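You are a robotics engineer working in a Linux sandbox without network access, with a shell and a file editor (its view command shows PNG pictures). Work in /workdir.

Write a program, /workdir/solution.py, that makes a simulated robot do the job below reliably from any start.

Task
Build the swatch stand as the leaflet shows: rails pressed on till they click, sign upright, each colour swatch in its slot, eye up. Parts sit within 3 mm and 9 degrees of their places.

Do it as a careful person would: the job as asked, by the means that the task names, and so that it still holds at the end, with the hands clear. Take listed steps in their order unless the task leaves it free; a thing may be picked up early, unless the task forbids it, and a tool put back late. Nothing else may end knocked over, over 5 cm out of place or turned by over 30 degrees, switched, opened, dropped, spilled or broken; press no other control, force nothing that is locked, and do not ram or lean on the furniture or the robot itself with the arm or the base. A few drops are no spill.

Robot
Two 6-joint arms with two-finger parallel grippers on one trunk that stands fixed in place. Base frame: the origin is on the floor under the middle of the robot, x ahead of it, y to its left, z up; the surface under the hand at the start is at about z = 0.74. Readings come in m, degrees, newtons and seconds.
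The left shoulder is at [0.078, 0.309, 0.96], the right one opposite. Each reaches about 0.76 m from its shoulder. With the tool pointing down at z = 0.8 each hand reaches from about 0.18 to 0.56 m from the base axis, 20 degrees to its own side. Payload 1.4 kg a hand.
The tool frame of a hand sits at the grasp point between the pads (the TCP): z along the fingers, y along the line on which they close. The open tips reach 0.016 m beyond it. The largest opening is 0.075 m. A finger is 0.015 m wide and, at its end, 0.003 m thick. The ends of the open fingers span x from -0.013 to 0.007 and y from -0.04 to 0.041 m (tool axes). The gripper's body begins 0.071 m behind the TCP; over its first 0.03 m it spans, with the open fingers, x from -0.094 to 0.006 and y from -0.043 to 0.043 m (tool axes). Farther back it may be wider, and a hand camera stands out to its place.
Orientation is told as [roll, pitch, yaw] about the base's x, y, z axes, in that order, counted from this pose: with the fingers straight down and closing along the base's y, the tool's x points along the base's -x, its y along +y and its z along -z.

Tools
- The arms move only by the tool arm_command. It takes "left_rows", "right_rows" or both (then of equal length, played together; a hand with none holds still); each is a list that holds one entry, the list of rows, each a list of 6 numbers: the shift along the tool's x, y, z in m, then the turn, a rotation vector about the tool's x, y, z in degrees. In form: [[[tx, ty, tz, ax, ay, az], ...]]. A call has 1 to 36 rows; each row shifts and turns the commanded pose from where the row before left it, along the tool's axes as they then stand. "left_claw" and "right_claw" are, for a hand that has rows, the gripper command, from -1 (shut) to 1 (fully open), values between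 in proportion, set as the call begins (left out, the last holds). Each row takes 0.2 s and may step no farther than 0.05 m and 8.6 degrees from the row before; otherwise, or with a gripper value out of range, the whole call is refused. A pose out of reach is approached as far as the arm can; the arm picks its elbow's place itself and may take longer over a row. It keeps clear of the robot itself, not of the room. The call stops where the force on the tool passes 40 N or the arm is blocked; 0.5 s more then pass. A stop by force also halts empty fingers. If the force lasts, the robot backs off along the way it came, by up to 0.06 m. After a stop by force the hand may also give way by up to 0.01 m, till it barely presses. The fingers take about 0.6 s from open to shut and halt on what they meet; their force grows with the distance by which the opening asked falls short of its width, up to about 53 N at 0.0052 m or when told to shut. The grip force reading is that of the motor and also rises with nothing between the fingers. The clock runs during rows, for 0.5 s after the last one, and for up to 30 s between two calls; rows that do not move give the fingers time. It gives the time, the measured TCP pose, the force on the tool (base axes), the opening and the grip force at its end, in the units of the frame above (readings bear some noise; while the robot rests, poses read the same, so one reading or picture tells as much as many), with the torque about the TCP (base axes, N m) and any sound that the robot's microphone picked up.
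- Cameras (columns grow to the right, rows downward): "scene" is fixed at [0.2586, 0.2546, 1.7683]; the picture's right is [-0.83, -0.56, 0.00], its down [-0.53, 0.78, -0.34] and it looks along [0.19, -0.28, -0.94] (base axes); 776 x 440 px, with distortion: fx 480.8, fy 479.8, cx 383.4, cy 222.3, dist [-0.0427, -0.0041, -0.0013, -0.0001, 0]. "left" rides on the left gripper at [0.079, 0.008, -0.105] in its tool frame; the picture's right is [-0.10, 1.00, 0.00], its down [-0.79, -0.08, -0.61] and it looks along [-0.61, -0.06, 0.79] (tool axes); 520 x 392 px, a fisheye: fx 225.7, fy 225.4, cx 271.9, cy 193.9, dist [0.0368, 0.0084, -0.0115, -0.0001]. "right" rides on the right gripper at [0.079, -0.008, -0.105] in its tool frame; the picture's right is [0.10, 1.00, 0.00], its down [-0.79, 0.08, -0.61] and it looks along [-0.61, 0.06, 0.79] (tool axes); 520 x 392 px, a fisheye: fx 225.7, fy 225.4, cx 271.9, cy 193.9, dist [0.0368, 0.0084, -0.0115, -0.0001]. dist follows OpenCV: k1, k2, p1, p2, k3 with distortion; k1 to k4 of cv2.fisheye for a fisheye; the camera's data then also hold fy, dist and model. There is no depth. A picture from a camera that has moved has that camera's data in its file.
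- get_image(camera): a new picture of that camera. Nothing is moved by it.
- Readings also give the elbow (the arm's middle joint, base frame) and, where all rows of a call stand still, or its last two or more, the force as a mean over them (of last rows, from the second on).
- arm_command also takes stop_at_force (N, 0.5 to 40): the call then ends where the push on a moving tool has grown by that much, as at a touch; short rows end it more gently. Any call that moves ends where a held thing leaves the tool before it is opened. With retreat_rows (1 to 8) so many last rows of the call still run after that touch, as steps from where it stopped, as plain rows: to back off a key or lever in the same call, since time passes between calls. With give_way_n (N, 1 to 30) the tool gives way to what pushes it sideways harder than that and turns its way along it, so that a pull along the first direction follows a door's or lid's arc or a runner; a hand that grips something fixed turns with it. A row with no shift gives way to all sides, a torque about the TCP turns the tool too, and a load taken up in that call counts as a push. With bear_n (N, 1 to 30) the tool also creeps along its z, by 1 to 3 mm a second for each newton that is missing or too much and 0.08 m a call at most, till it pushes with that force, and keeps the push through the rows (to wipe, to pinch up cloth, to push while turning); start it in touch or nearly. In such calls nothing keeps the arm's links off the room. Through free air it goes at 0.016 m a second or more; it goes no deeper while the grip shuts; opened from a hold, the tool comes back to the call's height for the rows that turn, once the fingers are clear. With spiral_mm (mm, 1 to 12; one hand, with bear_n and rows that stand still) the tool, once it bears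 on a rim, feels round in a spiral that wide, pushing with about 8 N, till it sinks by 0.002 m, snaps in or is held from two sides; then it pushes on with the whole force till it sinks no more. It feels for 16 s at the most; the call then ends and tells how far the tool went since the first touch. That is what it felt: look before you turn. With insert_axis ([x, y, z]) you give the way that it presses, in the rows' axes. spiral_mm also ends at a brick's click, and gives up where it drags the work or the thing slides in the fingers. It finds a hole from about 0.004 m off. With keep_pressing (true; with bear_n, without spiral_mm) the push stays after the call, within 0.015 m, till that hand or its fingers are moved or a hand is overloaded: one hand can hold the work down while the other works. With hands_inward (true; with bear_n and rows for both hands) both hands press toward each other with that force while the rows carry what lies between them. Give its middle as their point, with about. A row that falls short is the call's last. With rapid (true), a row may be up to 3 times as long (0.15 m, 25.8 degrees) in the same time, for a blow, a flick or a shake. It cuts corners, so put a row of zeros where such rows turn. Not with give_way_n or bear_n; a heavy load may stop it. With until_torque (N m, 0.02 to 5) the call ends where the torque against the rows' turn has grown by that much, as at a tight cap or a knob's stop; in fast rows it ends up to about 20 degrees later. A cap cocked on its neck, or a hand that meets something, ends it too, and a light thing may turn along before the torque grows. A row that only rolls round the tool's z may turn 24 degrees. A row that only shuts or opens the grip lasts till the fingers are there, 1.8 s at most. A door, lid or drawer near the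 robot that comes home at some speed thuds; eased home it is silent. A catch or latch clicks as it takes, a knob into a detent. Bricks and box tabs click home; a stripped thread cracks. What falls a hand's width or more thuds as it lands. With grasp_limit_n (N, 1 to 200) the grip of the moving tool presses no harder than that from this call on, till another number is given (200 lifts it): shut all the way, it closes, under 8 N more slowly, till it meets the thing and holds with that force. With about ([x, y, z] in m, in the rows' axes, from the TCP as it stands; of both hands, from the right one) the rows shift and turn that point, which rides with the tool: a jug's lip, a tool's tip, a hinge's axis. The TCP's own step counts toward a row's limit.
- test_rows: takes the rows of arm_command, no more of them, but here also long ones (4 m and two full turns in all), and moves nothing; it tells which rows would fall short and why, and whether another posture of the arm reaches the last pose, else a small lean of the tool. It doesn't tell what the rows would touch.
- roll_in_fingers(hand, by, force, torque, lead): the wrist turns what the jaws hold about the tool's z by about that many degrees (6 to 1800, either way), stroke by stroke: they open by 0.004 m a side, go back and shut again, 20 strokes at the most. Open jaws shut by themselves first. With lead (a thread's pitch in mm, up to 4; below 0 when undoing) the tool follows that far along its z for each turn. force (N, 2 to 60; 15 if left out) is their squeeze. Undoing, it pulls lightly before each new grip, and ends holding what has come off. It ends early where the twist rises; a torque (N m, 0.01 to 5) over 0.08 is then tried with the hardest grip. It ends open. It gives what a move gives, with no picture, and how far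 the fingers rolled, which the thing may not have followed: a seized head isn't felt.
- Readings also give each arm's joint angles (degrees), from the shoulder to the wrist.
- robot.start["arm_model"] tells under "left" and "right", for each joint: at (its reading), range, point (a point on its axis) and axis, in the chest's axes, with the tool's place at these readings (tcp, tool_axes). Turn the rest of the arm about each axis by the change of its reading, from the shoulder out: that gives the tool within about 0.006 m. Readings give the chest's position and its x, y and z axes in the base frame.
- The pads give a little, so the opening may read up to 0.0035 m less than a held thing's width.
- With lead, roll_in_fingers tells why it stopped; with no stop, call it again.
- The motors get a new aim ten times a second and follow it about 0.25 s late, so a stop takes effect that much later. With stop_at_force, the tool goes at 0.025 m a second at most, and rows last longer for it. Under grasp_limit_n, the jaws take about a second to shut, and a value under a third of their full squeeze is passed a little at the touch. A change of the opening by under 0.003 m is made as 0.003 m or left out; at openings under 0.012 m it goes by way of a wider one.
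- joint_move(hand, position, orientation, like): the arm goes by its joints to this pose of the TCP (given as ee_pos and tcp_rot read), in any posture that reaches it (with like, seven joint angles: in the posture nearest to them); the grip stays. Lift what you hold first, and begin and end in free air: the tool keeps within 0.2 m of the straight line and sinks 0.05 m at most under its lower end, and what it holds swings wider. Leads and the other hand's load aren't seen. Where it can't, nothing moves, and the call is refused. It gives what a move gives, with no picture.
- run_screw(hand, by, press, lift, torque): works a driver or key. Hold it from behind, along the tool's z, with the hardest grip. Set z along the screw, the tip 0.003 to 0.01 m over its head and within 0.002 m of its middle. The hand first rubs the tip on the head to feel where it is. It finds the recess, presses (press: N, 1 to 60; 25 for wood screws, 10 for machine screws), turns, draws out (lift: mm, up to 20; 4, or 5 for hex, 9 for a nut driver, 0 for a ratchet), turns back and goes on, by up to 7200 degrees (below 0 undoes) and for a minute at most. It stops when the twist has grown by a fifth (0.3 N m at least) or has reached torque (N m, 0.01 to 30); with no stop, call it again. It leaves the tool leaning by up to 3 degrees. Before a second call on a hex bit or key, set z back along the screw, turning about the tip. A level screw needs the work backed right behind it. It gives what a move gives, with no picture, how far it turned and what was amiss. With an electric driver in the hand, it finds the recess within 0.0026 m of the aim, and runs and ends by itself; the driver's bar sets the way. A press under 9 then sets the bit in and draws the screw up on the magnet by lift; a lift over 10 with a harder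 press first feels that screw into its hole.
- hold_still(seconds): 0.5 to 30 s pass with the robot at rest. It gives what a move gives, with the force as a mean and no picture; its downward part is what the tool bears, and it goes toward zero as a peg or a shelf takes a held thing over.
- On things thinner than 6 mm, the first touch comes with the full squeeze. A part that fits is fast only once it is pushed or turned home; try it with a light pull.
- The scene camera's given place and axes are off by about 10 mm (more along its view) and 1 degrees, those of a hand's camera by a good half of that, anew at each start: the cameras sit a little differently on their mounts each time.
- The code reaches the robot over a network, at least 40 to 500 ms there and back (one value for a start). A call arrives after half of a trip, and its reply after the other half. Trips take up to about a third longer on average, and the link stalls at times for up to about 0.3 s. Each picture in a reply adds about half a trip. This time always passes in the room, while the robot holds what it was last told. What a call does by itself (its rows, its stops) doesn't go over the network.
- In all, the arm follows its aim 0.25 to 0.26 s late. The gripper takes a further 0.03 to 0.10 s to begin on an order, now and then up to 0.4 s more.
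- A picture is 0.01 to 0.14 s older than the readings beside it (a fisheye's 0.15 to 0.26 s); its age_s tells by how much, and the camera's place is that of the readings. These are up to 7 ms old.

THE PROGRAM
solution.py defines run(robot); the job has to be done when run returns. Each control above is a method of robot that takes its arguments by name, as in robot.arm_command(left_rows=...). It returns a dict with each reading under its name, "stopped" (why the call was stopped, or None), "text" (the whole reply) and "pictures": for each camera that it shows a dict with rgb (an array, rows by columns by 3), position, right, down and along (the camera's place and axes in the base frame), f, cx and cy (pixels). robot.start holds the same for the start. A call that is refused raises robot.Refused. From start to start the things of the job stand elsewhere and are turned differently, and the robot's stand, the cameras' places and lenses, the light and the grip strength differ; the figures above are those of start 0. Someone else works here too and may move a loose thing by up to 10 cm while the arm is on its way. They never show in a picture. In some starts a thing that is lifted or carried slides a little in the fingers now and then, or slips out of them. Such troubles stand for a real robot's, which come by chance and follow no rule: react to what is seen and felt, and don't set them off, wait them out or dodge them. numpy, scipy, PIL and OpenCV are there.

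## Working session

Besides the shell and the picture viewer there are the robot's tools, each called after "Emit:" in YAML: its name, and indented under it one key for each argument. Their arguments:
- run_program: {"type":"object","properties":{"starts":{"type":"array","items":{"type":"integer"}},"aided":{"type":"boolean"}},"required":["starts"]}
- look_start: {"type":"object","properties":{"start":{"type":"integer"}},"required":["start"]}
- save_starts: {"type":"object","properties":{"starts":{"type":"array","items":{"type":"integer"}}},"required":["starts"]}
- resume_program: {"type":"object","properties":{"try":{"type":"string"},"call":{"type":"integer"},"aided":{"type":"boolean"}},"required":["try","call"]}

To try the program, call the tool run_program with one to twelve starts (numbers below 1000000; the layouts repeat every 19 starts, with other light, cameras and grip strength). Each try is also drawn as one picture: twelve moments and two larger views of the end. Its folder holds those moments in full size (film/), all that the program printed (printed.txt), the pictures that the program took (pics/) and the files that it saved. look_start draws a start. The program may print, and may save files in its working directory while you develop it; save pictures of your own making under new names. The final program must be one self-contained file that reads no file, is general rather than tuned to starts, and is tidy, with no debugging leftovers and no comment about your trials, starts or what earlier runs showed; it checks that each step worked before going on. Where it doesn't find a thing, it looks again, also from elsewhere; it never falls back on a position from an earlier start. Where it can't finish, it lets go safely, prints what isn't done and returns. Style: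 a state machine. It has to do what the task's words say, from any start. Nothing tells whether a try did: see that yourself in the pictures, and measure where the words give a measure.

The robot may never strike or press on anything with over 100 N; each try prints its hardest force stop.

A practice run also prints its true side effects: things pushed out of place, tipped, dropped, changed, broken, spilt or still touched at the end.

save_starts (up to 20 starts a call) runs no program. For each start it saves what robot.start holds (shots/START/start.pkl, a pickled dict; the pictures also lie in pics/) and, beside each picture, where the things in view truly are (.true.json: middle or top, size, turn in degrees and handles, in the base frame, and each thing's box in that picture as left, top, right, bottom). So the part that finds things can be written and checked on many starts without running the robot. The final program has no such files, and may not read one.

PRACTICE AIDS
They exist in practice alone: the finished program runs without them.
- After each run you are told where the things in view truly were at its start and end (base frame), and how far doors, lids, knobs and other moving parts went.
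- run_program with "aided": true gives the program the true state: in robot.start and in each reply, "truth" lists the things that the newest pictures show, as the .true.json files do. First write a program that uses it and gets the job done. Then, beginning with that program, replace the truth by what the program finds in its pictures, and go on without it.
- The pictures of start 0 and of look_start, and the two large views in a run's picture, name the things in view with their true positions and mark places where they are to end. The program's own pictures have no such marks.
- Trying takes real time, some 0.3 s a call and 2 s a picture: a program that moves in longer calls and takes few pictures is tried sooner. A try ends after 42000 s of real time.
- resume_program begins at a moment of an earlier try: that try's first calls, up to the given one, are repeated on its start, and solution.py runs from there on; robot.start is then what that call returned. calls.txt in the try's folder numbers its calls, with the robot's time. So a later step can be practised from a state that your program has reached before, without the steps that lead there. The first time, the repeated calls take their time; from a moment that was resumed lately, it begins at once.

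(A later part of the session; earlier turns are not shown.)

View /workdir/v/a.png

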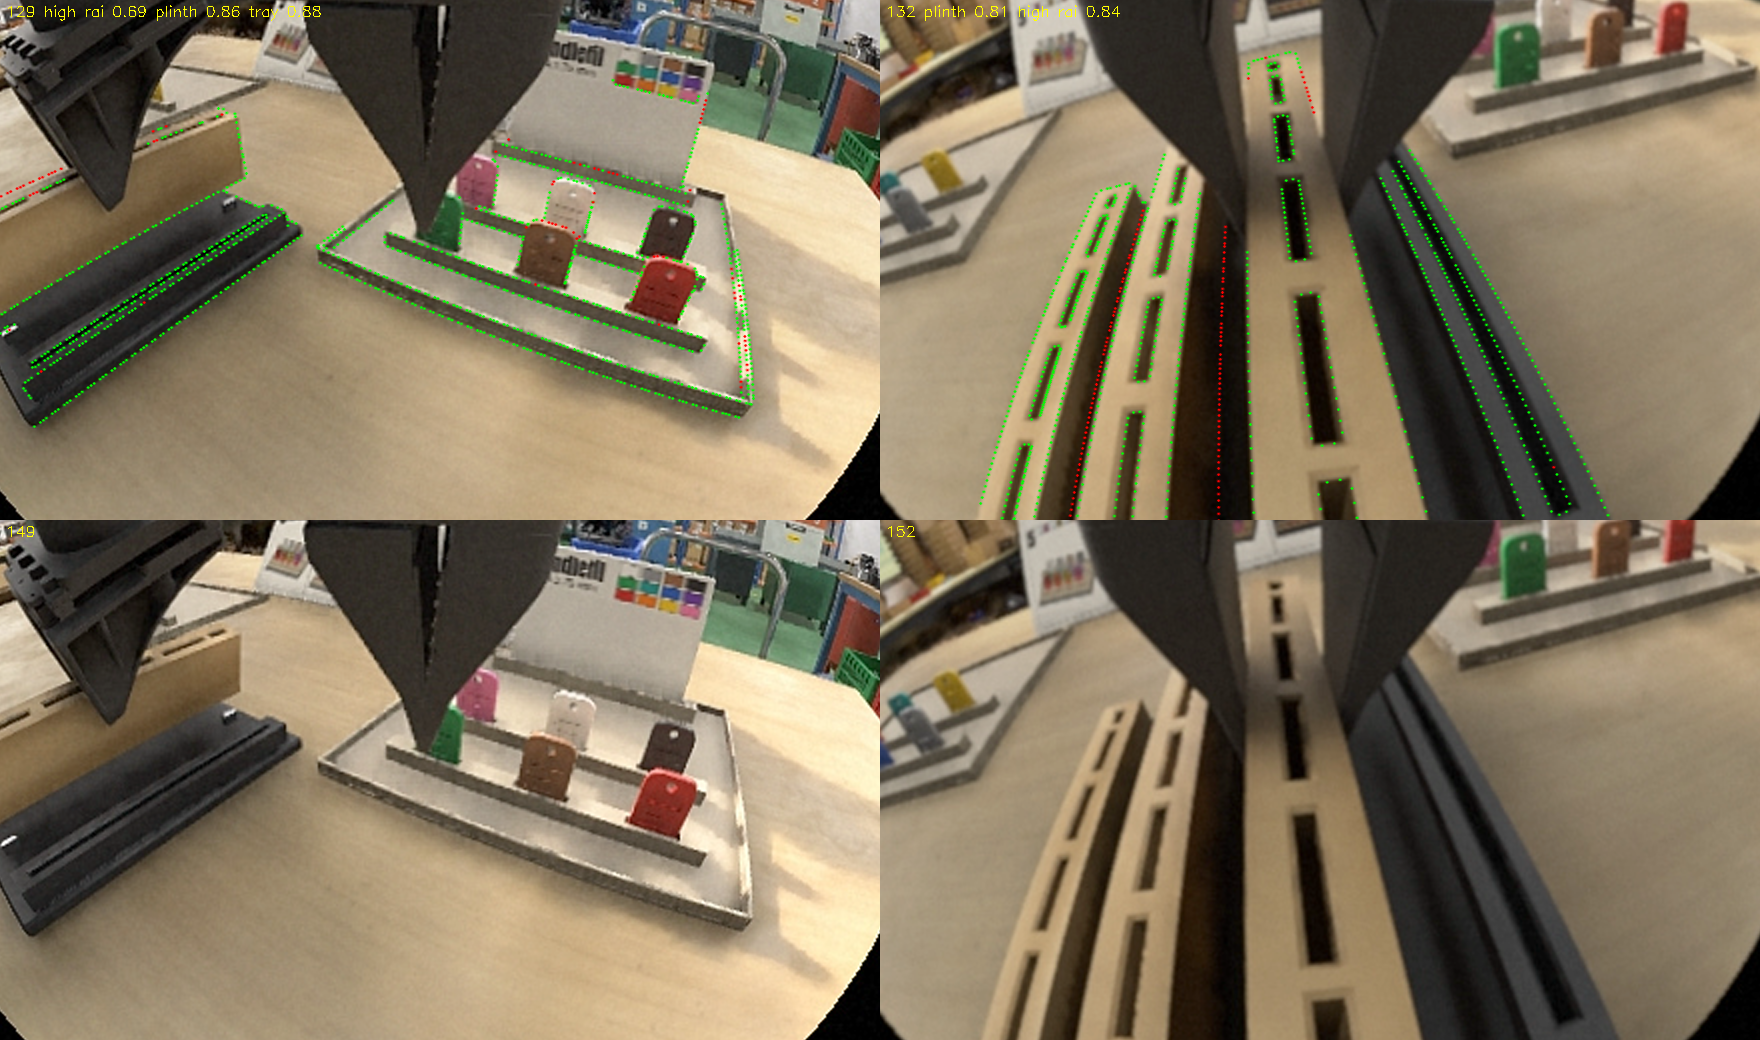

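View /workdir/v/a.png

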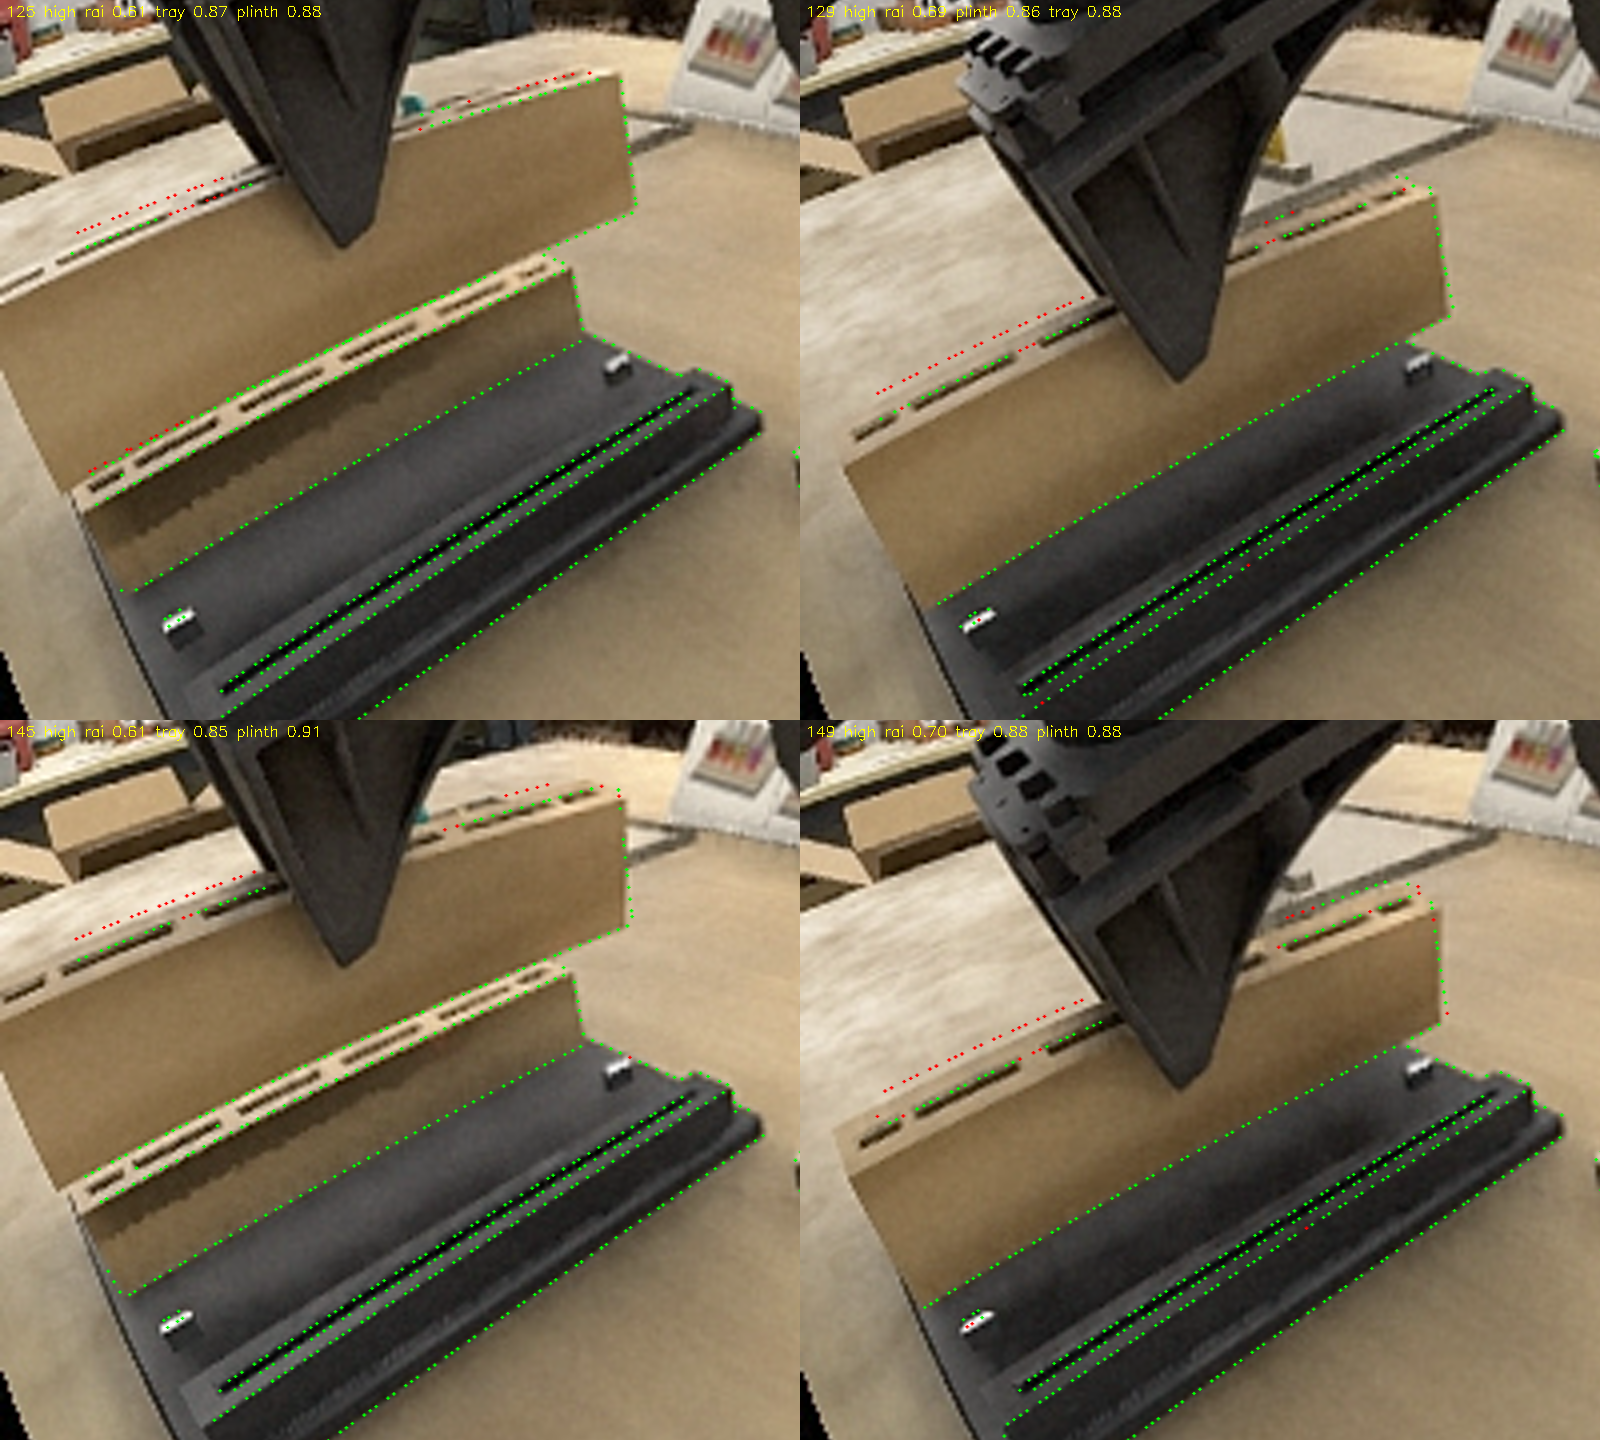

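```bash
cd /workdir; awk '/grasp brown/{f=1} /grasp black/{f=0} f{print}' runs/037_start201/say.txt | cut -c1-170; grep -n -B3 -A3 "brown" runs/037_start201/say.txt | tail -40 | cut -c1-170; cat runs/037_start201/printed.txt | tail
```

```text
  # grasp brown swatch 0.0 right 20.0 [  0.  14. 180.  20.   0.   8.]
   205 l to [330. 340. 930.] err [0.7 0.7 3.2] [-0.  -0.5 -0.2] F [ 1. -1.  1.] op 0.0
   206 r to [ 422.5 -258.4  854.1] err [1.4 0.2 0.7] [-0.1 -0.3 -0.4] F [-1.  0.  0.] op 19.9
   see 207 tray+ 0.82 OK 716 d [-0.4 -1.  -0.4] [-0.1  0.1 -0.1]
   see 207 brown swatch 0.69 OK 19 d [-0.1  0.   0. ] [ 0.1  0.3 -0.2]
   208 r to [ 422.6 -258.5  819.1] err [-0.4 -0.2 -1.5] [-0.1  0.3  0.2] F [-1.  0.  1.] op 19.9
   see 209 tray+ 0.78 OK 759 d [-0.3 -0.5 -0.1] [-0.   0.1 -0.1]
   see 209 brown swatch 0.62 OK 25 d [-0.2  0.   0. ] [0.  0.2 0. ]
   210 r to [ 422.5 -258.5  794.1] err [ 0.8 -1.4  0.3] [ 0.2  0.1 -0.3] F [-0. -0.  0.] op 19.9
   see 211 tray+ 0.78 OK 763 d [ 0.1 -0.6  0.1] [-0.1  0.  -0.1]
   see 211 brown swatch 0.43 OK 29 d [-0.  0.  0.] [-0.   0.   0.1]
   212 r play  [ 422.5 -259.7  793.6] F [0.2, -0.6, 0.4] op 3.0  
   213 r to [ 422.5 -259.7  811.6] err [ 0.4 -0.1 -1.7] [-0.   0.3 -0. ] F [ 2.  0. -1.] op 3.0
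   214 r to [ 422.5 -259.7  858.6] err [-0.7 -0.7 -3. ] [-0.   0.5 -0.1] F [ 0.  0. -2.] op 3.0
== 214 next_part t 548.0 cpu 91.7
== 214 carry t 548.0 cpu 91.7
   216 r to [331.6 -25.6 906. ] err [-1.8  2.2  1.8] [ 0.6 -0.2 -0. ] F [1. 1. 0.] op 3.0
   217 l to [358.1 178.1 901.4] err [-1.4  0.7  0.8] [-0.3  0.3  0.1] F [ 0.  0. -1.] op 0.0
   see 218 plinth+ 0.71 OK 1008 d [-0.7 -0.6 -0.1] [ 0.   0.  -0.1]
   see 218 plinth+ 0.71 OK 997 d [-0.7 -0.6 -0.3] [ 0.1 -0.  -0. ]
   see 218 brown swatch 0.63 OK 34 d [-1.3  0.6 -1.6] [ 0.1 -0.6 -0.1]
   see 218 brown swatch 0.66 OK 34 d [-1.2  0.3 -1.8] [ 0.1 -0.6 -0.1]
   see 218 brown swatch 0.69 OK 35 d [-1.   0.  -1.8] [-0.2 -1.  -0.4]
   see 219 plinth+ 0.88 OK 1203 d [-0.6  1.5  0.8] [ 0.2  0.1 -0.1]
   see 219 brown swatch 0.72 OK 12 d [ 0.1 -0.1 -0.1] [-0.  -0.   0.2]
   220 r to [332.6 -25.9 866.9] err [ 0.2 -1.2 -0.2] [-0.1 -0.3  0. ] F [-1.  1.  1.] op 3.0
   see 221 plinth+ 0.74 OK 978 d [ 0.  0. -0.] [ 0. -0.  0.]
   see 221 brown swatch 0.46 OK 31 d [ 0.   0.9 -0.4] [0.1 0.2 0. ]
   see 221 brown swatch 0.46 OK 30 d [ 0.1  0.5 -0.7] [0.1 0.3 0. ]
   see 221 brown swatch 0.64 OK 33 d [-0.7  2.2 -8. ] [1.1 0.9 0.4]
   see 222 plinth+ 0.89 OK 1402 d [-0.1  2.9  1.6] [0.4 0.  0. ]
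   see 222 brown swatch 0.52 OK 32 d [ 0.3 -1.  -0.5] [-1.4 -0.4 -0.1]
== 222 insert t 567.4 cpu 93.49
   223 r to [332.  -26.3 864.3] err [ 0.   0.3 -1.7] [-0.2  0.4  0.1] F [ 0. -0.  0.] op 3.0
   see 224 plinth+ 0.9 OK 1287 d [0.  0.7 0.4] [ 0.1 -0.  -0. ]
   see 224 brown swatch 0.84 OK 31 d [-0.1  0.1  0. ] [ 0.3  0.1 -0.3]
  # off [ 0.5  0.4 12.  -0.1 -0.6 -0.2]
   225 r to [331.9 -26.  864.2] err [ 0.3 -0.2 -1.6] [-0.2 -0.   0. ] F [ 0.  0. -1.] op 3.0
   226 r to [331.9 -26.  864.2] err [-1.2  0.3  0.6] [0.  0.4 0.2] F [ 1.  1. -0.] op 3.0
   227 r to [331.9 -26.  850.2] err [0.6 0.5 1.3] [-0.  -0.1 -0.3] F [ 1. -0.  0.] op 3.0
  # in [-0.7 -0.5  1.3  0.   0.1 -0.3]
== 227 feel t 580.2 cpu 93.85
== 227 release t 580.2 cpu 93.85
   228 r to [332.5 -25.5 850.2] err [-0.5 -0.2  0.2] [ 0. -0.  0.] F [-0.  0.  0.] op 3.0
  # let go [-0.1 -0.3  0.2 -0.   0.1 -0.2]
   229 r play  [332.  -25.6 850.2] F [0.0, 0.6, 0.0] op 18.1  
   230 r to [332.  -25.6 895.2] err [0.  0.2 0.5] [ 0.  0. -0.] F [ 1.  1. -2.] op 18.1
== 230 check t 586.4 cpu 93.87
   231 l to [359.4 177.3 859.6] err [-0.8 -1.  -1. ] [-0.3  0.3 -0.1] F [0. 1. 1.] op 0.0
   see 232 plinth+ 0.7 OK 941 d [-0.5  0.  -0.5] [ 0.1 -0.   0.1]
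   see 232 plinth+ 0.71 OK 947 d [-0.5 -0.  -0.5] [ 0.2 -0.   0.1]
   see 232 brown swatch 0.34 FAIL 29 d [0. 0. 0.] [0. 0. 0.]
  # left 0.0 [-0.  0.  0.  0.  0.  0.]
   233 r to [ 330. -340.  930.] err [-1.3 -0.   0.3] [-0.4 -0.1  0.1] F [-0.  0. -0.] op 18.1
   234 l to [333.1 -12.1 913.3] err [-1.6 -2.4 -1.2] [ 0.3 -0.2  0.2] F [ 0.  1. -0.] op 74.7
   see 235 plinth+ 0.71 OK 933 d [ 1.3 -0.6  0. ] [-0.1 -0.1  0. ]
   see 235 plinth+ 0.72 OK 930 d [ 1.3 -0.7 -0. ] [-0.1  0.  -0. ]
   see 235 brown swatch 0.42 OK 33 d [1.1 0.  1.4] [2.  1.2 0.2]
  # left 0.42 [-1.   0.   1.4 -2.  -1.1  0.2]
== 235 next_part t 599.1 cpu 94.97
== 235 pick t 599.1 cpu 94.97
442-  # off [ 0.5  0.4 12.  -0.1 -0.6 -0.2]
443-   225 r to [331.9 -26.  864.2] err [ 0.3 -0.2 -1.6] [-0.2 -0.   0. ] F [ 0.  0. -1.] op 3.0
444-   226 r to [331.9 -26.  864.2] err [-1.2  0.3  0.6] [0.  0.4 0.2] F [ 1.  1. -0.] op 3.0
--
454-   231 l to [359.4 177.3 859.6] err [-0.8 -1.  -1. ] [-0.3  0.3 -0.1] F [0. 1. 1.] op 0.0
455-   see 232 plinth+ 0.7 OK 941 d [-0.5  0.  -0.5] [ 0.1 -0.   0.1]
456-   see 232 plinth+ 0.71 OK 947 d [-0.5 -0.  -0.5] [ 0.2 -0.   0.1]
457:   see 232 brown swatch 0.34 FAIL 29 d [0. 0. 0.] [0. 0. 0.]
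458-  # left 0.0 [-0.  0.  0.  0.  0.  0.]
459-   233 r to [ 330. -340.  930.] err [-1.3 -0.   0.3] [-0.4 -0.1  0.1] F [-0.  0. -0.] op 18.1
460-   234 l to [333.1 -12.1 913.3] err [-1.6 -2.4 -1.2] [ 0.3 -0.2  0.2] F [ 0.  1. -0.] op 74.7
461-   see 235 plinth+ 0.71 OK 933 d [ 1.3 -0.6  0. ] [-0.1 -0.1  0. ]
462-   see 235 plinth+ 0.72 OK 930 d [ 1.3 -0.7 -0. ] [-0.1  0.  -0. ]
463:   see 235 brown swatch 0.42 OK 33 d [1.1 0.  1.4] [2.  1.2 0.2]
464-  # left 0.42 [-1.   0.   1.4 -2.  -1.1  0.2]
465-== 235 next_part t 599.1 cpu 94.97
466-== 235 pick t 599.1 cpu 94.97
--
1108-   559 l to [359.6 131.2 860. ] err [ 0.3  0.6 -2.2] [ 0.  -0.1  0.3] F [ 1. -1. -1.] op 0.0
1109-   see 560 plinth+ 0.66 OK 1260 d [ 0.4 -0.6  0. ] [-0.1 -0.   0.1]
1110-   see 560 plinth+ 0.66 OK 1265 d [ 0.4 -0.6 -0.1] [ 0.  -0.   0.1]
1111:   see 560 brown swatch 0.47 OK 37 d [1.5 0.3 4.4] [-9.3  3.  -0.5]
1112-  # left 0.47 [-1.5 -0.2  4.4  9.2 -3.3 -0.5]
1113-   561 l to [333.3 -11.2 913.7] err [-0.1 -1.  -1.3] [-0.2  0.1  0.4] F [-1.  3. -1.] op 75.0
1114-   see 562 plinth+ 0.73 OK 800 d [ 0.7 -1.1 -0.2] [-0.1 -0.   0. ]
1115:   see 562 brown swatch 0.3 FAIL 33 d [0. 0. 0.] [0. 0. 0.]
1116-  # left 0.0 [-0.  0.  0.  0.  0.  0.]
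1117-   563 l to [325.7 -14.3 913.7] err [-0.3 -0.3 -0.3] [-0.1  0.1 -0.1] F [ 1. -0. -1.] op 75.0
1118-   see 564 plinth+ 0.68 OK 1106 d [ 0.6 -0.8  0.2] [-0.1 -0.1  0.1]
1119-   see 564 plinth+ 0.68 OK 1104 d [ 0.6 -0.8  0.2] [-0.  -0.1  0.1]
1120:   see 564 brown swatch 0.73 OK 40 d [ 1.3  0.4 12.1] [-8.3  4.6  0.4]
1121-  # left 0.73 [-1.2 -0.2 12.   8.1 -4.9  0.4]
1122-   565 l to [330. 340. 930.] err [-0.2  1.3  2.1] [ 0.1 -0.1 -0.5] F [2. 0. 0.] op 75.0
1123-   566 r to [329.8 -37.7 913.7] err [ 0.3  0.9 -0.6] [-0.1  0.1 -0.3] F [-1. -0.  0.] op 74.7
1124-   see 567 plinth+ 0.61 OK 865 d [ 0.5  0.2 -0.2] [ 0.1  0.  -0.1]
1125-   see 567 plinth+ 0.61 OK 858 d [ 0.4  0.2 -0.2] [ 0.2  0.1 -0.1]
1126:   see 567 brown swatch 0.4 OK 24 d [0.5 0.  3.4] [0.  0.8 0.2]
1127-  # left 0.4 [-0.4 -0.   3.4 -0.1 -0.8  0.2]
1128-   568 l to [358.  179.2 844.1] err [-1.6 -1.5  0.1] [-0.3  0.2  0.1] F [-1.  1.  2.] op 0.0
1129-   see 569 plinth+ 0.67 OK 1062 d [-0.7 -0.6 -0. ] [-0.   0.  -0.1]
```

```bash
cd /workdir; awk '/grasp teal/{f=1} /grasp blue/{f=0} f{print}' runs/037_start250/say.txt | cut -c1-150 | sed -n 1,135p
```

```text
  # grasp teal swatch 0.0 left 20.0 [  0.  14. 180.  20.   0.   8.]
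   292 r to [ 330. -340.  930.] err [-1.2 -0.2  1.7] [-0.8 -0.  -0.2] F [3. 0. 1.] op 18.0
   293 l to [495.8 342.8 853.7] err [-1.7  1.5 -1.9] [ 0.4  0.4 -0.1] F [-0. -1. -1.] op 19.9
   see 294 tray+ 0.94 OK 541 d [-0.4  0.5 -0.3] [ 0.1  0.1 -0.1]
   see 294 teal swatch 0.41 OK 25 d [ 0.5 -0.6  0.4] [ 0.  -0.4  0.4]
   295 l to [495.6 342.5 818.7] err [ 1.7 -0.5  1.4] [ 0.  -0.1 -0.2] F [0. 1. 1.] op 19.9
   see 296 tray+ 0.94 OK 568 d [-0.4 -0.4 -0.4] [-0.   0.1 -0.1]
   see 296 teal swatch 0.42 OK 31 d [ 0.5 -0.3  0.2] [-0.  -0.5 -0.1]
   297 l to [495.3 342.4 818.6] err [ 0.6 -2.1 -1. ] [-0.1 -0.  -0.2] F [ 2.  0. -1.] op 19.9
   298 l to [495.6 342.4 793.6] err [-0.8  0.4  0.4] [-0.1 -0.1  0.1] F [ 0. -2.  1.] op 19.9
   see 299 tray+ 0.9 OK 585 d [-0.5  0.3 -0.7] [ 0.1  0.1 -0. ]
   see 299 teal swatch 0.36 FAIL 46 d [0. 0. 0.] [0. 0. 0.]
   300 l play  [495.  342.6 794.6] F [-0.8, -0.6, 0.7] op 3.0  
   301 l to [495.  342.6 812.6] err [-1.   0.3 -1.8] [-0.1  0.6  0. ] F [ 1.  0. -1.] op 3.0
   302 l to [495.  342.6 859.6] err [-0.6  0.4 -0.9] [-0.   0.6 -0.1] F [ 0.  0. -1.] op 3.0
== 302 next_part t 757.6 cpu 187.84
== 302 carry t 757.6 cpu 187.84
   303 l to [363.6  26.1 892.3] err [ 0.7  1.4 -0.7] [-0.1 -0.   0.2] F [ 1. -1. -1.] op 3.0
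   304 r to [ 391.1 -165.1  883.7] err [-2.   0.4 -2.9] [0.3 0.8 0. ] F [-2.  0. -0.] op 0.0
   see 305 tray+ 0.86 OK 1049 d [-0.5 -0.3 -0.4] [-0.1  0.1  0.1]
   see 305 plinth+ 0.77 OK 780 d [ 0.4 -0.5 -0.3] [-0.  -0.   0.2]
   see 305 teal swatch 0.32 FAIL 38 d [0. 0. 0.] [0. 0. 0.]
   see 305 teal swatch 0.31 FAIL 38 d [0. 0. 0.] [0. 0. 0.]
   see 305 teal swatch 0.87 OK 37 d [6.3 5.2 5.8] [  2.5 -34.6   0.7]
   see 306 plinth+ 0.84 OK 1079 d [-0.3 -1.9  0.8] [-0.4  0.1  0.1]
   see 306 teal swatch 0.75 OK 32 d [-1.5 -0.  -0.7] [ 1.3 -0.9  0.1]
   307 l to [366.   27.  852.9] err [0.1 1.1 2.1] [-0.2 -0.2  0.3] F [0. 0. 0.] op 3.0
   see 308 tray+ 0.86 OK 1053 d [-0.2  0.2 -0.1] [ 0.  0. -0.]
   see 308 plinth+ 0.76 OK 786 d [-0.1 -0.1  0. ] [-0.   0.   0.1]
   see 308 teal swatch 0.34 FAIL 28 d [0. 0. 0.] [0. 0. 0.]
   see 308 teal swatch 0.42 OK 25 d [-2.4 -0.5  2.5] [-0.6 -4.8  0. ]
   see 308 teal swatch 0.86 OK 27 d [7.8 2.7 6. ] [  0.4 -32.6   0.8]
   see 309 plinth+ 0.8 OK 1054 d [-0.4 -1.3  0.6] [-0.3  0.1  0.2]
   see 309 teal swatch 0.63 OK 29 d [-0.2  0.  -0. ] [ 0.1 -0.2  0. ]
  # TROUBLE the teal swatch is not to be seen in the fingers
== 309 back_off t 769.9 cpu 189.62
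   310 r to [ 330. -340.  930.] err [ 1.6 -0.8  0.2] [-0.5 -0.4  0.6] F [ 1.  1. -1.] op 0.0
   311 l to [366.3  28.9 904.4] err [-0.   0.2 -1.5] [-0.3  0.1  0.2] F [ 0. -0. -2.] op 3.0
   312 l to [330. 340. 930.] err [ 3.  -1.3  2.2] [ 0.2 -0.5 -0.2] F [ 1. -0. -0.] op 3.0
== 312 search t 782.8 cpu 189.69
== 312 draw_plinth t 782.8 cpu 189.69
  # room 26.66 22.49 1.21
== 312 next_part t 782.8 cpu 189.93
== 312 carry t 782.8 cpu 189.93
   313 l to [366.6  27.1 892.9] err [-0.3  1.2 -0.8] [ 0.1  0.6 -0.1] F [-1.  2. -0.] op 3.0
   314 r to [ 390.  -164.4  883.6] err [ 0.8  0.5 -0.1] [-0.   0.  -0.2] F [ 1. -1.  1.] op 0.0
   see 315 tray+ 0.85 OK 1032 d [-0.7 -0.2 -0.7] [-0.1  0.1  0.1]
   see 315 plinth+ 0.77 OK 759 d [-0.1 -0.1 -0. ] [-0.  0.  0.]
   see 315 teal swatch 0.34 FAIL 35 d [0. 0. 0.] [0. 0. 0.]
   see 315 teal swatch 0.34 FAIL 35 d [0. 0. 0.] [0. 0. 0.]
   see 315 teal swatch 0.87 OK 36 d [8.3 4.6 6.9] [  1.7 -33.8   1.7]
   see 316 plinth+ 0.83 OK 1031 d [ 0.  -1.3  0.5] [-0.2  0.   0.1]
   see 316 teal swatch 0.63 OK 23 d [-0.1  0.  -0. ] [-0.  -0.   0.2]
   317 l to [366.5  27.  853. ] err [-0.2 -0.4  0.8] [-0.2  0.2 -0. ] F [0. 0. 1.] op 3.0
   see 318 tray+ 0.86 OK 1032 d [-0.  0. -0.] [ 0. -0. -0.]
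   see 318 plinth+ 0.76 OK 767 d [-0.  -0.   0.1] [-0.  0.  0.]
   see 318 teal swatch 0.37 FAIL 24 d [0. 0. 0.] [0. 0. 0.]
   see 318 teal swatch 0.34 FAIL 24 d [0. 0. 0.] [0. 0. 0.]
   see 318 teal swatch 0.54 OK 23 d [2.4 0.6 4.8] [  0.1 -13.7   0.2]
   see 319 plinth+ 0.81 OK 1120 d [-0.4 -0.9  0.4] [-0.2  0.1  0. ]
   see 319 teal swatch 0.45 OK 23 d [-0.1 -0.   0. ] [-0.  -0.1  0. ]
  # TROUBLE the teal swatch is not to be seen in the fingers
== 319 back_off t 795.5 cpu 191.72
   320 r to [ 330. -340.  930.] err [-0.4 -0.   1. ] [-0.4  0.1  0.2] F [-0.  0. -1.] op 0.0
   321 l to [366.4  27.3 903.3] err [-1.1 -0.8 -0.6] [-0.1 -0.  -0. ] F [-0. -0. -1.] op 3.0
   322 l to [330. 340. 930.] err [0.3 1.2 0.9] [-0.1 -0.1  0.1] F [2. 0. 0.] op 3.0
== 322 search t 808.5 cpu 191.8
== 322 draw_plinth t 808.5 cpu 191.8
  # room 26.67 22.46 1.18
== 322 next_part t 808.5 cpu 192.06
== 322 carry t 808.5 cpu 192.06
   323 l to [366.8  27.1 893. ] err [ 1.  -1.9 -0.2] [-0.3  0.1  0.1] F [-0.  1. -0.] op 3.0
   324 r to [ 391.7 -167.5  884.2] err [-1.5  0.7 -1.9] [ 0.4  0.4 -0.1] F [ 2. -0.  1.] op 0.0
   see 325 tray+ 0.86 OK 1044 d [-0.7 -0.3 -0.5] [-0.1  0.   0.1]
   see 325 plinth+ 0.77 OK 777 d [-0.2 -0.1  0.4] [0.  0.1 0. ]
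   see 325 teal swatch 0.38 FAIL 42 d [0. 0. 0.] [0. 0. 0.]
   see 325 teal swatch 0.38 FAIL 42 d [0. 0. 0.] [0. 0. 0.]
   see 325 teal swatch 0.46 OK 36 d [7.  8.6 8.4] [  0.6 -33.4   0.8]
   see 326 plinth+ 0.85 OK 1027 d [-0.1 -1.4  0.6] [-0.3  0.1  0.1]
   see 326 teal swatch 0.19 FAIL 23 d [0. 0. 0.] [0. 0. 0.]
   327 l to [366.6  27.  853. ] err [-0.4 -1.2  0.6] [-0.2 -0.  -0.2] F [ 1. -0.  1.] op 3.0
   see 328 tray+ 0.86 OK 1044 d [ 0.   0.2 -0.1] [ 0. -0.  0.]
   see 328 plinth+ 0.75 OK 770 d [-0.1 -0.   0.1] [-0.  0.  0.]
   see 328 teal swatch 0.46 OK 24 d [-5.6  2.3  1.5] [ 0.2  0.  -0.3]
   see 328 teal swatch 0.36 FAIL 27 d [0. 0. 0.] [0. 0. 0.]
   see 328 teal swatch 0.88 OK 26 d [8.3 3.5 6.3] [ -0.  -32.9   0.7]
   see 329 plinth+ 0.79 OK 1070 d [-3.9  2.9 -0.3] [ 0.4  0.6 -0. ]
   see 329 teal swatch 0.3 FAIL 39 d [0. 0. 0.] [0. 0. 0.]
== 329 insert t 821.3 cpu 194.03
   330 l to [371.9  26.2 839.5] err [-0.5  3.8 -0.5] [0.4 0.1 0.1] F [-1.  1.  0.] op 3.0
   see 331 plinth+ 0.8 OK 998 d [-0.4 -0.7 -0. ] [-0.   0.  -0.1]
   see 331 teal swatch 0.51 OK 34 d [-0.1 -0.1  0. ] [-0.   0.1  0.1]
  # off [ 0.3 -4.7 13.6 -0.4 -0.1  0.4]
   332 l to [372.   26.2 839.4] err [ 0.3 -1.  -0.5] [-0.1  0.1  0.2] F [-0.  1.  0.] op 3.0
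   333 l to [371.9  26.2 825.4] err [ 1.  -2.1 11.3] [-0.3 -0.2 -0.3] F [ 0. -1.  7.] op 3.0
  # in [-1.2  2.3 11.3  0.3  0.2 -0.3]
== 333 feel t 831.2 cpu 194.37
   334 l to [372.   26.2 835.4] err [-0.2 -2.   1.4] [-0.5 -0.1 -0.2] F [1. 0. 4.] op 3.0
  # felt (0, 0) [ 0.   2.4 11.4  0.5  0.1 -0.2]
   335 l to [371.9  24.2 835.4] err [-0.1 -0.8  1.8] [-0.1  0.1  0. ] F [ 2. -2.  4.] op 3.0
  # felt (0, 2) [ 0.1  2.9 11.8  0.1 -0.1  0. ]
   336 l to [372.   28.2 835.4] err [-4.7 -2.5 -7.9] [-0.2  1.  -0.3] F [ 1. -1. -1.] op 3.0
  # felt (0, -2) [ 5.5  0.8  2.2  0.2 -1.  -0.2]
== 336 release t 848.1 cpu 194.44
   337 l to [367.3  25.7 825.3] err [0.9 0.2 2.1] [ 0.2 -0.2  0.2] F [ 1. -1.  4.] op 3.0
  # let go [ 4.3  0.4  2.1  0.  -0.8 -0.1]
   338 l play  [367.   26.3 825.8] F [0.7, -0.3, 0.6] op 18.0  
   339 l to [367.   26.3 870.8] err [-0.6 -0.1 -1.1] [ 0.3  0.1 -0.1] F [ 0.  0. -1.] op 18.0
== 339 check t 854.0 cpu 194.46
   340 l to [390.5 181.5 844.4] err [ 0.7 -1.   1.2] [-0.3 -0.2  0.1] F [ 1. -1.  0.] op 0.0
   see 341 plinth+ 0.75 OK 1051 d [-1.1  1.8 -1.5] [ 0.3  0.1 -0.1]
   see 341 teal swatch 0.34 FAIL 32 d [0. 0. 0.] [0. 0. 0.]
  # left 0.0 [0. 0. 0. 0. 0. 0.]
   342 r to [ 330. -340.  930.] err [ 0.9 -1.5  0.1] [-0.3  0.2 -0.1] F [ 0.  1. -1.] op 0.0
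   343 l to [364.2  39.1 898.1] err [-0.2  1.8 -2.6] [ 0.2  0.3 -0.1] F [-1.  2. -1.] op 75.0
   see 344 plinth+ 0.83 OK 1274 d [ 0.6 -0.2  0. ] [-0.1 -0.1  0. ]
   see 344 teal swatch 0.44 OK 25 d [-0.   0.1 -9.1] [-6.9  0.4  0.4]
  # left 0.44 [-0.  -0.2 -9.   6.9 -0.2  0.4]
   345 l to [356.6  36.  898.1] err [ 0.5 -0.1  0.7] [-0.2 -0.2  0.1] F [1. 1. 0.] op 75.0
   see 346 plinth+ 0.82 OK 1129 d [ 0.4 -0.   0.4] [-0.  -0.1  0.1]
   see 346 teal swatch 0.5 OK 24 d [-1.  -0.3 -6.9] [-6.  -0.4 -0.5]
  # left 0.5 [ 0.9  0.2 -6.8  6.   0.5 -0.5]
   347 l to [330. 340. 930.] err [ 0.4 -0.5  0.3] [ 0.4 -0.1  0.2] F [2. 0. 1.] op 75.0
   348 r to [360.7  12.6 898.1] err [-1.6 -1.5  1.3] [-0.   0.2  0.2] F [-1. -1.  0.] op 74.8
   see 349 plinth+ 0.77 OK 802 d [0.6 1.9 0.9] [ 0.4  0.1 -0. ]
   see 349 teal swatch 0.45 OK 18 d [-0.4 -0.1 -8.7] [ 6.3 -0.1 -0.7]
  # left 0.45 [ 0.4  0.1 -8.6 -6.3  0.  -0.7]
   350 r to [ 330. -340.  930.] err [ 1.2 -0.4  0.2] [ 0.3 -0.5 -0.2] F [2. 0. 0.] op 74.8
   351 l to [371.2  37.9 898.1] err [-0.9 -0.2 -0.2] [ 0.2  0.3 -0.2] F [-1.  1.  0.] op 75.0
   see 352 plinth+ 0.8 OK 1242 d [ 1.  -0.5 -0.3] [-0.1 -0.1 -0.1]
   see 352 teal swatch 0.52 OK 22 d [ 0.8  0.  -9. ] [-6.1  1.   0.1]
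  # left 0.52 [-0.8 -0.1 -9.   6.1 -0.9  0.1]
  # TROUBLE the teal swatch is not in its place
== 352 back_off t 893.1 cpu 196.18
   353 l to [330. 340. 930.] err [ 2.1 -0.5  0. ] [ 0.1 -0.5 -0.3] F [2. 1. 1.] op 75.0
```

View /workdir/v/a.png

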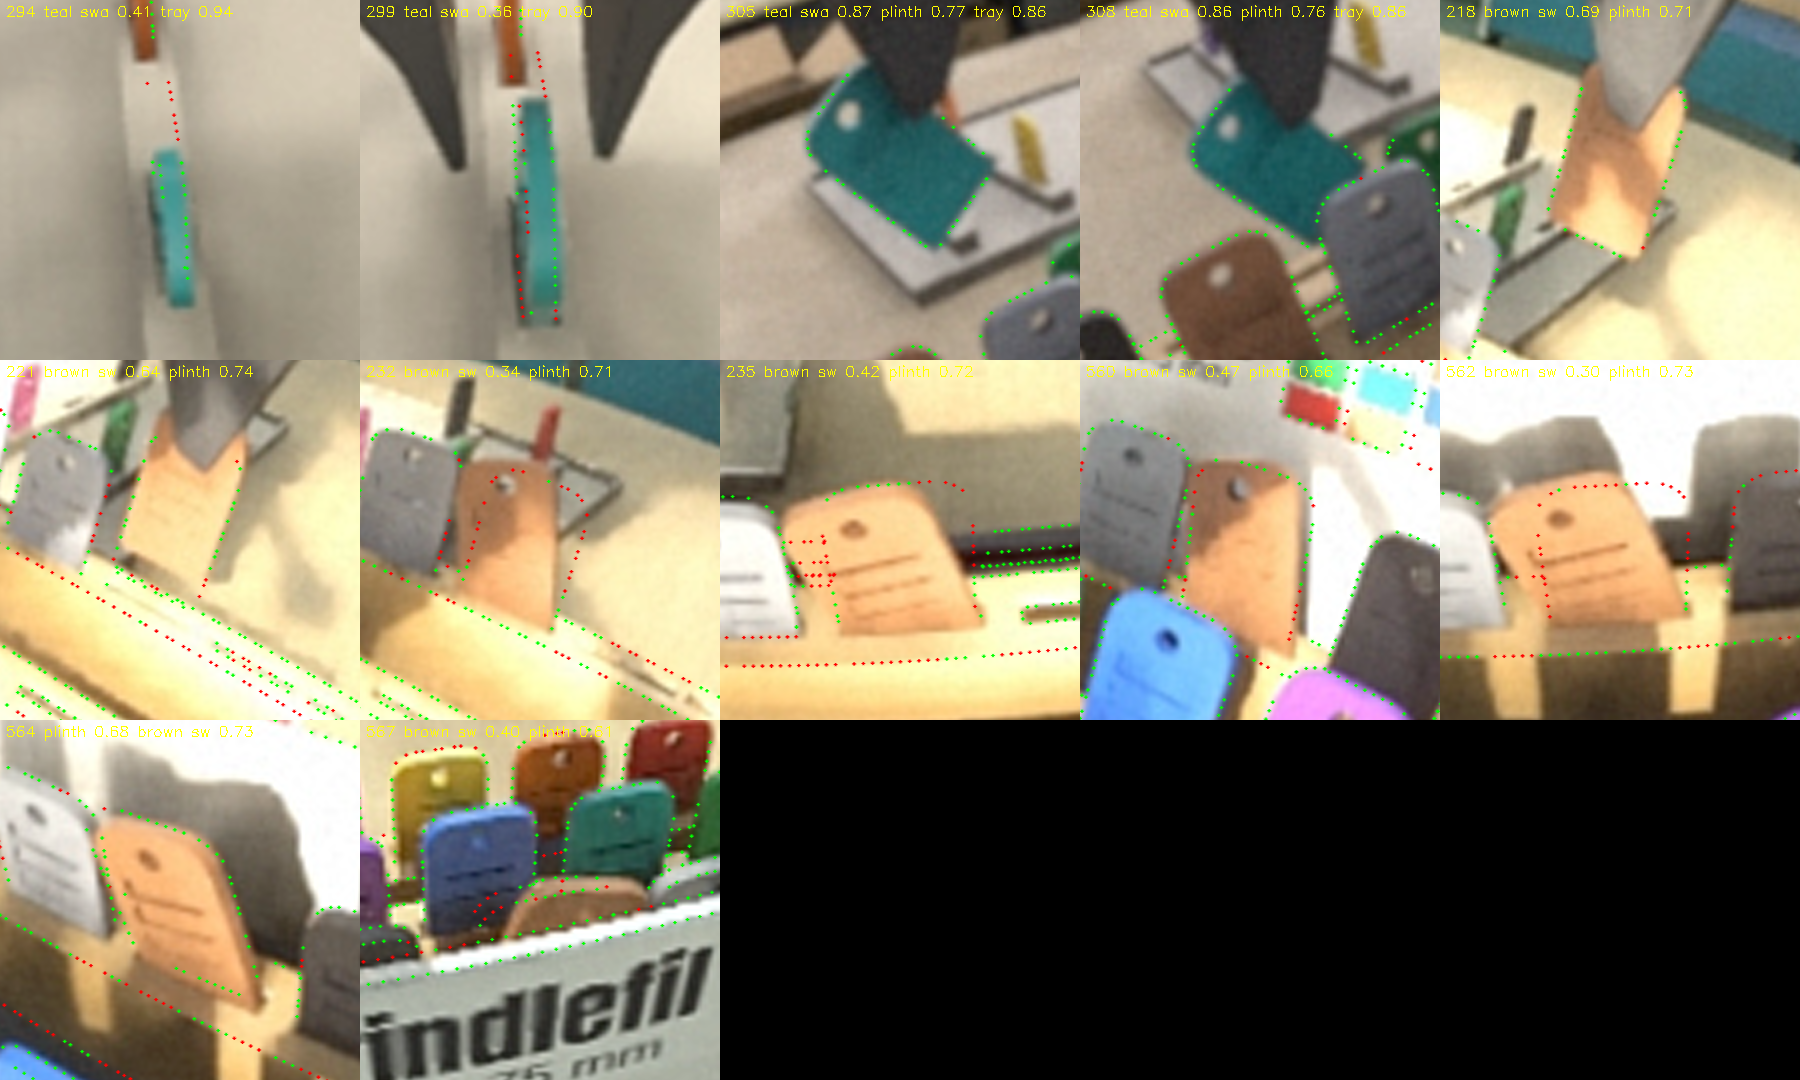

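```bash
cd /workdir; awk '/grasp teal/{exit} {print}' runs/037_start250/say.txt | grep -v "see \|hunt" | grep "^==\|#\| l " | cut -c1-150 | sed -n 18,120p
```

```text
== 24 find_plinth t 57.5 cpu 48.53
   25 l to [460.  112.9 950. ] err [ 3.2 -1.6  1. ] [ 0.1 -0.5 -0.5] F [-2.  2. -1.] op 75.0
   27 l to [330. 340. 930.] err [ 1.3 -2.   0.6] [-0.5 -0.2 -0.1] F [ 2. -0.  1.] op 75.0
== 30 search t 107.7 cpu 51.44
== 30 draw_plinth t 107.7 cpu 51.44
  # room 25.98 -180.9 143.59
  # plan plinth right 37 50 [-5.6 78.5 29.7] [ 0.6  0.  -0.8] [345.  -5.]
== 44 draw_plinth t 149.4 cpu 53.56
  # room 24.9 -25.72 42.81
  # plan plinth left 16 16 [ 2.  78.5 30.7] [-0.3  0.  -0.9] [345.  -5.]
   45 l to [324.1 -21.5 855.9] err [0.8 0.2 0.2] [-0.1  0.2  0.6] F [-1.  2. -0.] op 40.0
   47 l to [322.8 -21.3 796.2] err [ 1.4 -1.6  2.3] [-0.4 -0.2 -0.4] F [-0.  0.  1.] op 40.0
   49 l to [322.5 -21.8 771.4] err [ 0.3 -1.4  1.5] [-0.5 -0.  -0.1] F [1. 1. 2.] op 40.0
   51 l play  [322.5 -22.3 770.7] F [-0.6, 0.7, 1.6] op 17.7  
   52 l to [342.8 -83.5 770.8] err [-3.4 13.9  1.5] [ 2.2  1.7 -0.4] F [-0.  4.  1.] op 17.8
   53 l play  [339.4 -77.6 773.8] F [-0.8, 3.3, 0.8] op 39.8  
   54 l to [339.4 -77.6 833.8] err [-0.3  1.3 -0.2] [ 0.3 -0.   0. ] F [ 0.  0. -1.] op 39.8
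   56 l to [330. 340. 930.] err [0.5 0.6 2.7] [ 0.  -0.2  0.3] F [ 2. -1.  0.] op 39.8
== 56 draw_plinth t 179.5 cpu 55.2
  # room 24.92 22.91 1.02
== 56 next_part t 179.5 cpu 55.62
== 56 pick t 179.5 cpu 55.62
  # grasp low rail 49.34 left 38.0 [  0.    4.  180.    5.    8.    0.6]
   57 l to [524.7 367.3 827.9] err [0.9 1.2 1.3] [ 0.1 -0.1 -0.2] F [-4. -1. -1.] op 39.8
   59 l to [519.5 366.8 793.2] err [-3.1  0.1 -1.8] [-0.1  0.5  0.1] F [ 2.  0. -0.] op 39.8
   61 l to [519.6 366.6 793.2] err [ 0.2 -1.8  0.9] [ 0.1 -0.2  0.2] F [-2.  1.  1.] op 39.8
   62 l to [516.1 366.7 768.5] err [-2.8  1.8 -1.9] [ 0.4  0.5 -0.3] F [-4. -1.  1.] op 39.8
   64 l to [515.9 366.6 768.5] err [ 0.9 -0.1  1.5] [0.3 0.1 0.1] F [-1.  0. -1.] op 39.8
   65 l to [515.9 366.6 768.5] err [-0.2 -0.2  1. ] [-0.   0.   0.1] F [1. 0. 0.] op 39.8
== 65 pull_free t 229.7 cpu 156.01
  # pull [20.  -0.3  0. ] 1.69
   66 l play  [516.6 366.7 769.3] F [2.2, 1.0, 0.3] op 21.0  
   67 l to [536.6 366.3 769.3] err [-2.7  0.  -0.2] [-0.   0.3 -0.2] F [-5. -0.  0.] op 21.0
   68 l play  [533.6 366.7 769.3] F [-0.9, 0.8, -0.9] op 37.9  
   69 l to [529.7 366.1 819.3] err [ 0.3 -1.2 -1.1] [-0.3 -0.2  0. ] F [-2.  0. -1.] op 37.9
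== 70 pick t 243.6 cpu 162.74
  # grasp low rail 0.71 left 32.0 [  0.   13.  180.   20.    0.    2.5]
   71 l to [532.8 363.1 821.1] err [-0.7 -0.9 -2.1] [-0.3  0.6 -0.2] F [ 2.  0. -0.] op 31.9
   73 l to [532.8 363.  786.1] err [ 1.2 -1.   1.4] [-0.  -0.5 -0.3] F [0. 0. 0.] op 31.9
   75 l to [532.8 363.  786.1] err [ 0.2  0.  -0.7] [-0.2  0.1  0.2] F [-3. -0.  1.] op 31.9
   76 l to [532.8 363.  761.1] err [-0.6  0.9  0.6] [ 0.2  0.3 -0. ] F [-1. -0.  1.] op 31.9
   78 l play  [532.8 364.1 762.2] F [0.7, -0.3, 1.6] op 21.0  
   79 l to [532.8 364.1 780.2] err [-1.6 -0.  -2.8] [ 0.   0.3 -0. ] F [-9. -0. -2.] op 21.0
   80 l to [532.8 364.1 827.2] err [-0.6 -0.1 -1.7] [ 0.  0. -0.] F [-1.  1. -2.] op 21.0
== 80 next_part t 262.2 cpu 163.64
== 80 carry t 262.2 cpu 163.64
   81 l to [343.   73.3 835.6] err [-0.9  1.  -0.5] [ 0.2  0.2 -0.3] F [-0.  0.  1.] op 21.0
   86 l to [343.5  73.8 795.8] err [-0.7  0.5  0.8] [-0.1  0.1  0.4] F [-1. -0.  0.] op 21.0
== 88 insert t 276.1 cpu 164.92
   89 l to [343.6  74.  784.7] err [-0.7  0.  -0.2] [-0.2  0.1  0. ] F [ 0. -1. -0.] op 21.0
  # off [ 0.4 -0.4 12.5  0.1 -0.   0. ]
   91 l to [343.6  73.9 772.1] err [-0.2  0.1  2.3] [-0.1  0.   0. ] F [-1.  0.  3.] op 21.0
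  # in [ 0.3 -0.1  2.3  0.1 -0.   0. ]
== 91 feel t 283.4 cpu 165.13
== 91 press t 283.4 cpu 165.13
   92 l play  [342.3  73.1 773. ] F [5.2, -4.5, 1.4] op 21.0  ['heard: snap']
== 92 release t 287.1 cpu 165.14
   93 l to [342.3  73.1 772.1] err [-0.1 -0.2  0.8] [ 0.   0.1 -0. ] F [-1.  1.  2.] op 21.0
  # let go [ 1.7  1.   0.8 -0.1 -1.3 -0.1]
   94 l play  [342.6  72.7 772.5] F [-0.6, 0.2, 1.0] op 36.0  
   95 l to [342.6  72.7 817.5] err [ 1.4 -1.2  1.1] [-0.3 -0.2  0. ] F [ 0.  1. -2.] op 36.0
== 95 check t 292.9 cpu 165.16
== 95 next_part t 292.9 cpu 165.16
== 95 pick t 292.9 cpu 165.16
  # grasp middle rail 0.0 right 38.0 [  0.  22. 180.  20.   0.   8.]
   96 l to [330. 340. 930.] err [2.5 0.3 1.2] [ 0.3 -0.5  0.1] F [ 1. -1. -1.] op 36.0
== 107 next_part t 321.1 cpu 166.29
== 107 carry t 321.1 cpu 166.3
   110 l to [366.8 218.6 856.9] err [-0.1 -0.3 -0.4] [ 0.1  0.4 -0.2] F [1. 0. 1.] op 0.0
== 116 insert t 340.1 cpu 167.86
  # off [-0.3  1.2 12.   0.4 -0.3 -0.1]
  # in [-0.2 -0.9  3.1 -0.5  0.2 -0. ]
== 121 feel t 352.0 cpu 168.14
== 121 press t 352.0 cpu 168.14
== 122 release t 355.8 cpu 168.16
  # let go [ 0.9 -1.9  1.8 -0.4 -0.5  0.2]
== 125 check t 361.6 cpu 168.17
== 125 next_part t 361.6 cpu 168.18
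== 125 pick t 361.6 cpu 168.18
  # grasp high rail 6.0 left 46.0 [  0.   22.  180.   20.   -8.    8.8]
   127 l to [600.2 339.5 842.1] err [-0.7  2.  -0.2] [0.2 0.3 0.2] F [-4.  0. -1.] op 46.4
   129 l to [609.3 339.5 807.4] err [0.3 0.4 1.4] [ 0.1 -0.2  0.2] F [-2.  0.  0.] op 46.4
   131 l to [612.9 339.4 782.6] err [ 1.  -0.4  0.2] [ 0.2  0.1 -0.2] F [-4.  0. -0.] op 46.4
   133 l to [613.3 339.5 782.5] err [ 1.9 -0.5 -0.9] [-0.1 -0.4 -0. ] F [ 4. -1. -0.] op 46.4
   134 l to [613.3 339.5 782.5] err [-3.7  0.3 -2.4] [-0.1  0.5  0.1] F [ 4. -0.  0.] op 46.4
   135 l play  [609.7 339.8 779.8] F [-13.0, -0.7, 0.3] op 21.6  
   136 l to [609.7 339.8 797.8] err [-4.5  0.2 -7.5] [0. 1. 0.] F [-0.  0. -2.] op 21.6
   137 l to [597.7 338.9 844.8] err [-4.   0.9 -8.2] [0.2 1.1 0.1] F [ 7.  0. -1.] op 21.5
== 137 next_part t 390.4 cpu 169.22
== 137 carry t 390.4 cpu 169.22
   138 l to [341.7 -22.5 853.6] err [-1.  -0.  -2.4] [0.1 0.2 0. ] F [ 2. -2. -1.] op 21.5
   143 l to [342.2 -21.5 812.6] err [ 0.  -0.9  1.9] [-0.3 -0.1 -0.1] F [-0. -0.  0.] op 21.5
== 145 insert t 404.1 cpu 171.36
   146 l to [342.1 -21.4 801.7] err [-0.2 -0.4  1.3] [-0.1 -0.  -0.1] F [-0.  1.  0.] op 21.5
  # off [ 0.1  0.3 13.3  0.1  0.1 -0.2]
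   148 l to [342.1 -21.4 789. ] err [-0.6 -0.8  2.3] [ 0.  -0.1  0. ] F [-2.  2.  0.] op 21.5
  # in [ 0.5  0.8  2.3 -0.   0.1  0. ]
== 148 feel t 411.9 cpu 171.69
== 148 press t 411.9 cpu 171.7
   149 l play  [340.9 -22.4 790.4] F [1.8, -1.2, -0.2] op 21.5  ['heard: snap']
== 149 release t 415.8 cpu 171.71
   150 l to [340.9 -22.4 789.1] err [ 0.1 -0.1  1. ] [-0.  0.  0.] F [-1.  2.  0.] op 21.5
  # let go [ 1.3  1.   1.  -0.2 -0.3  0. ]
```

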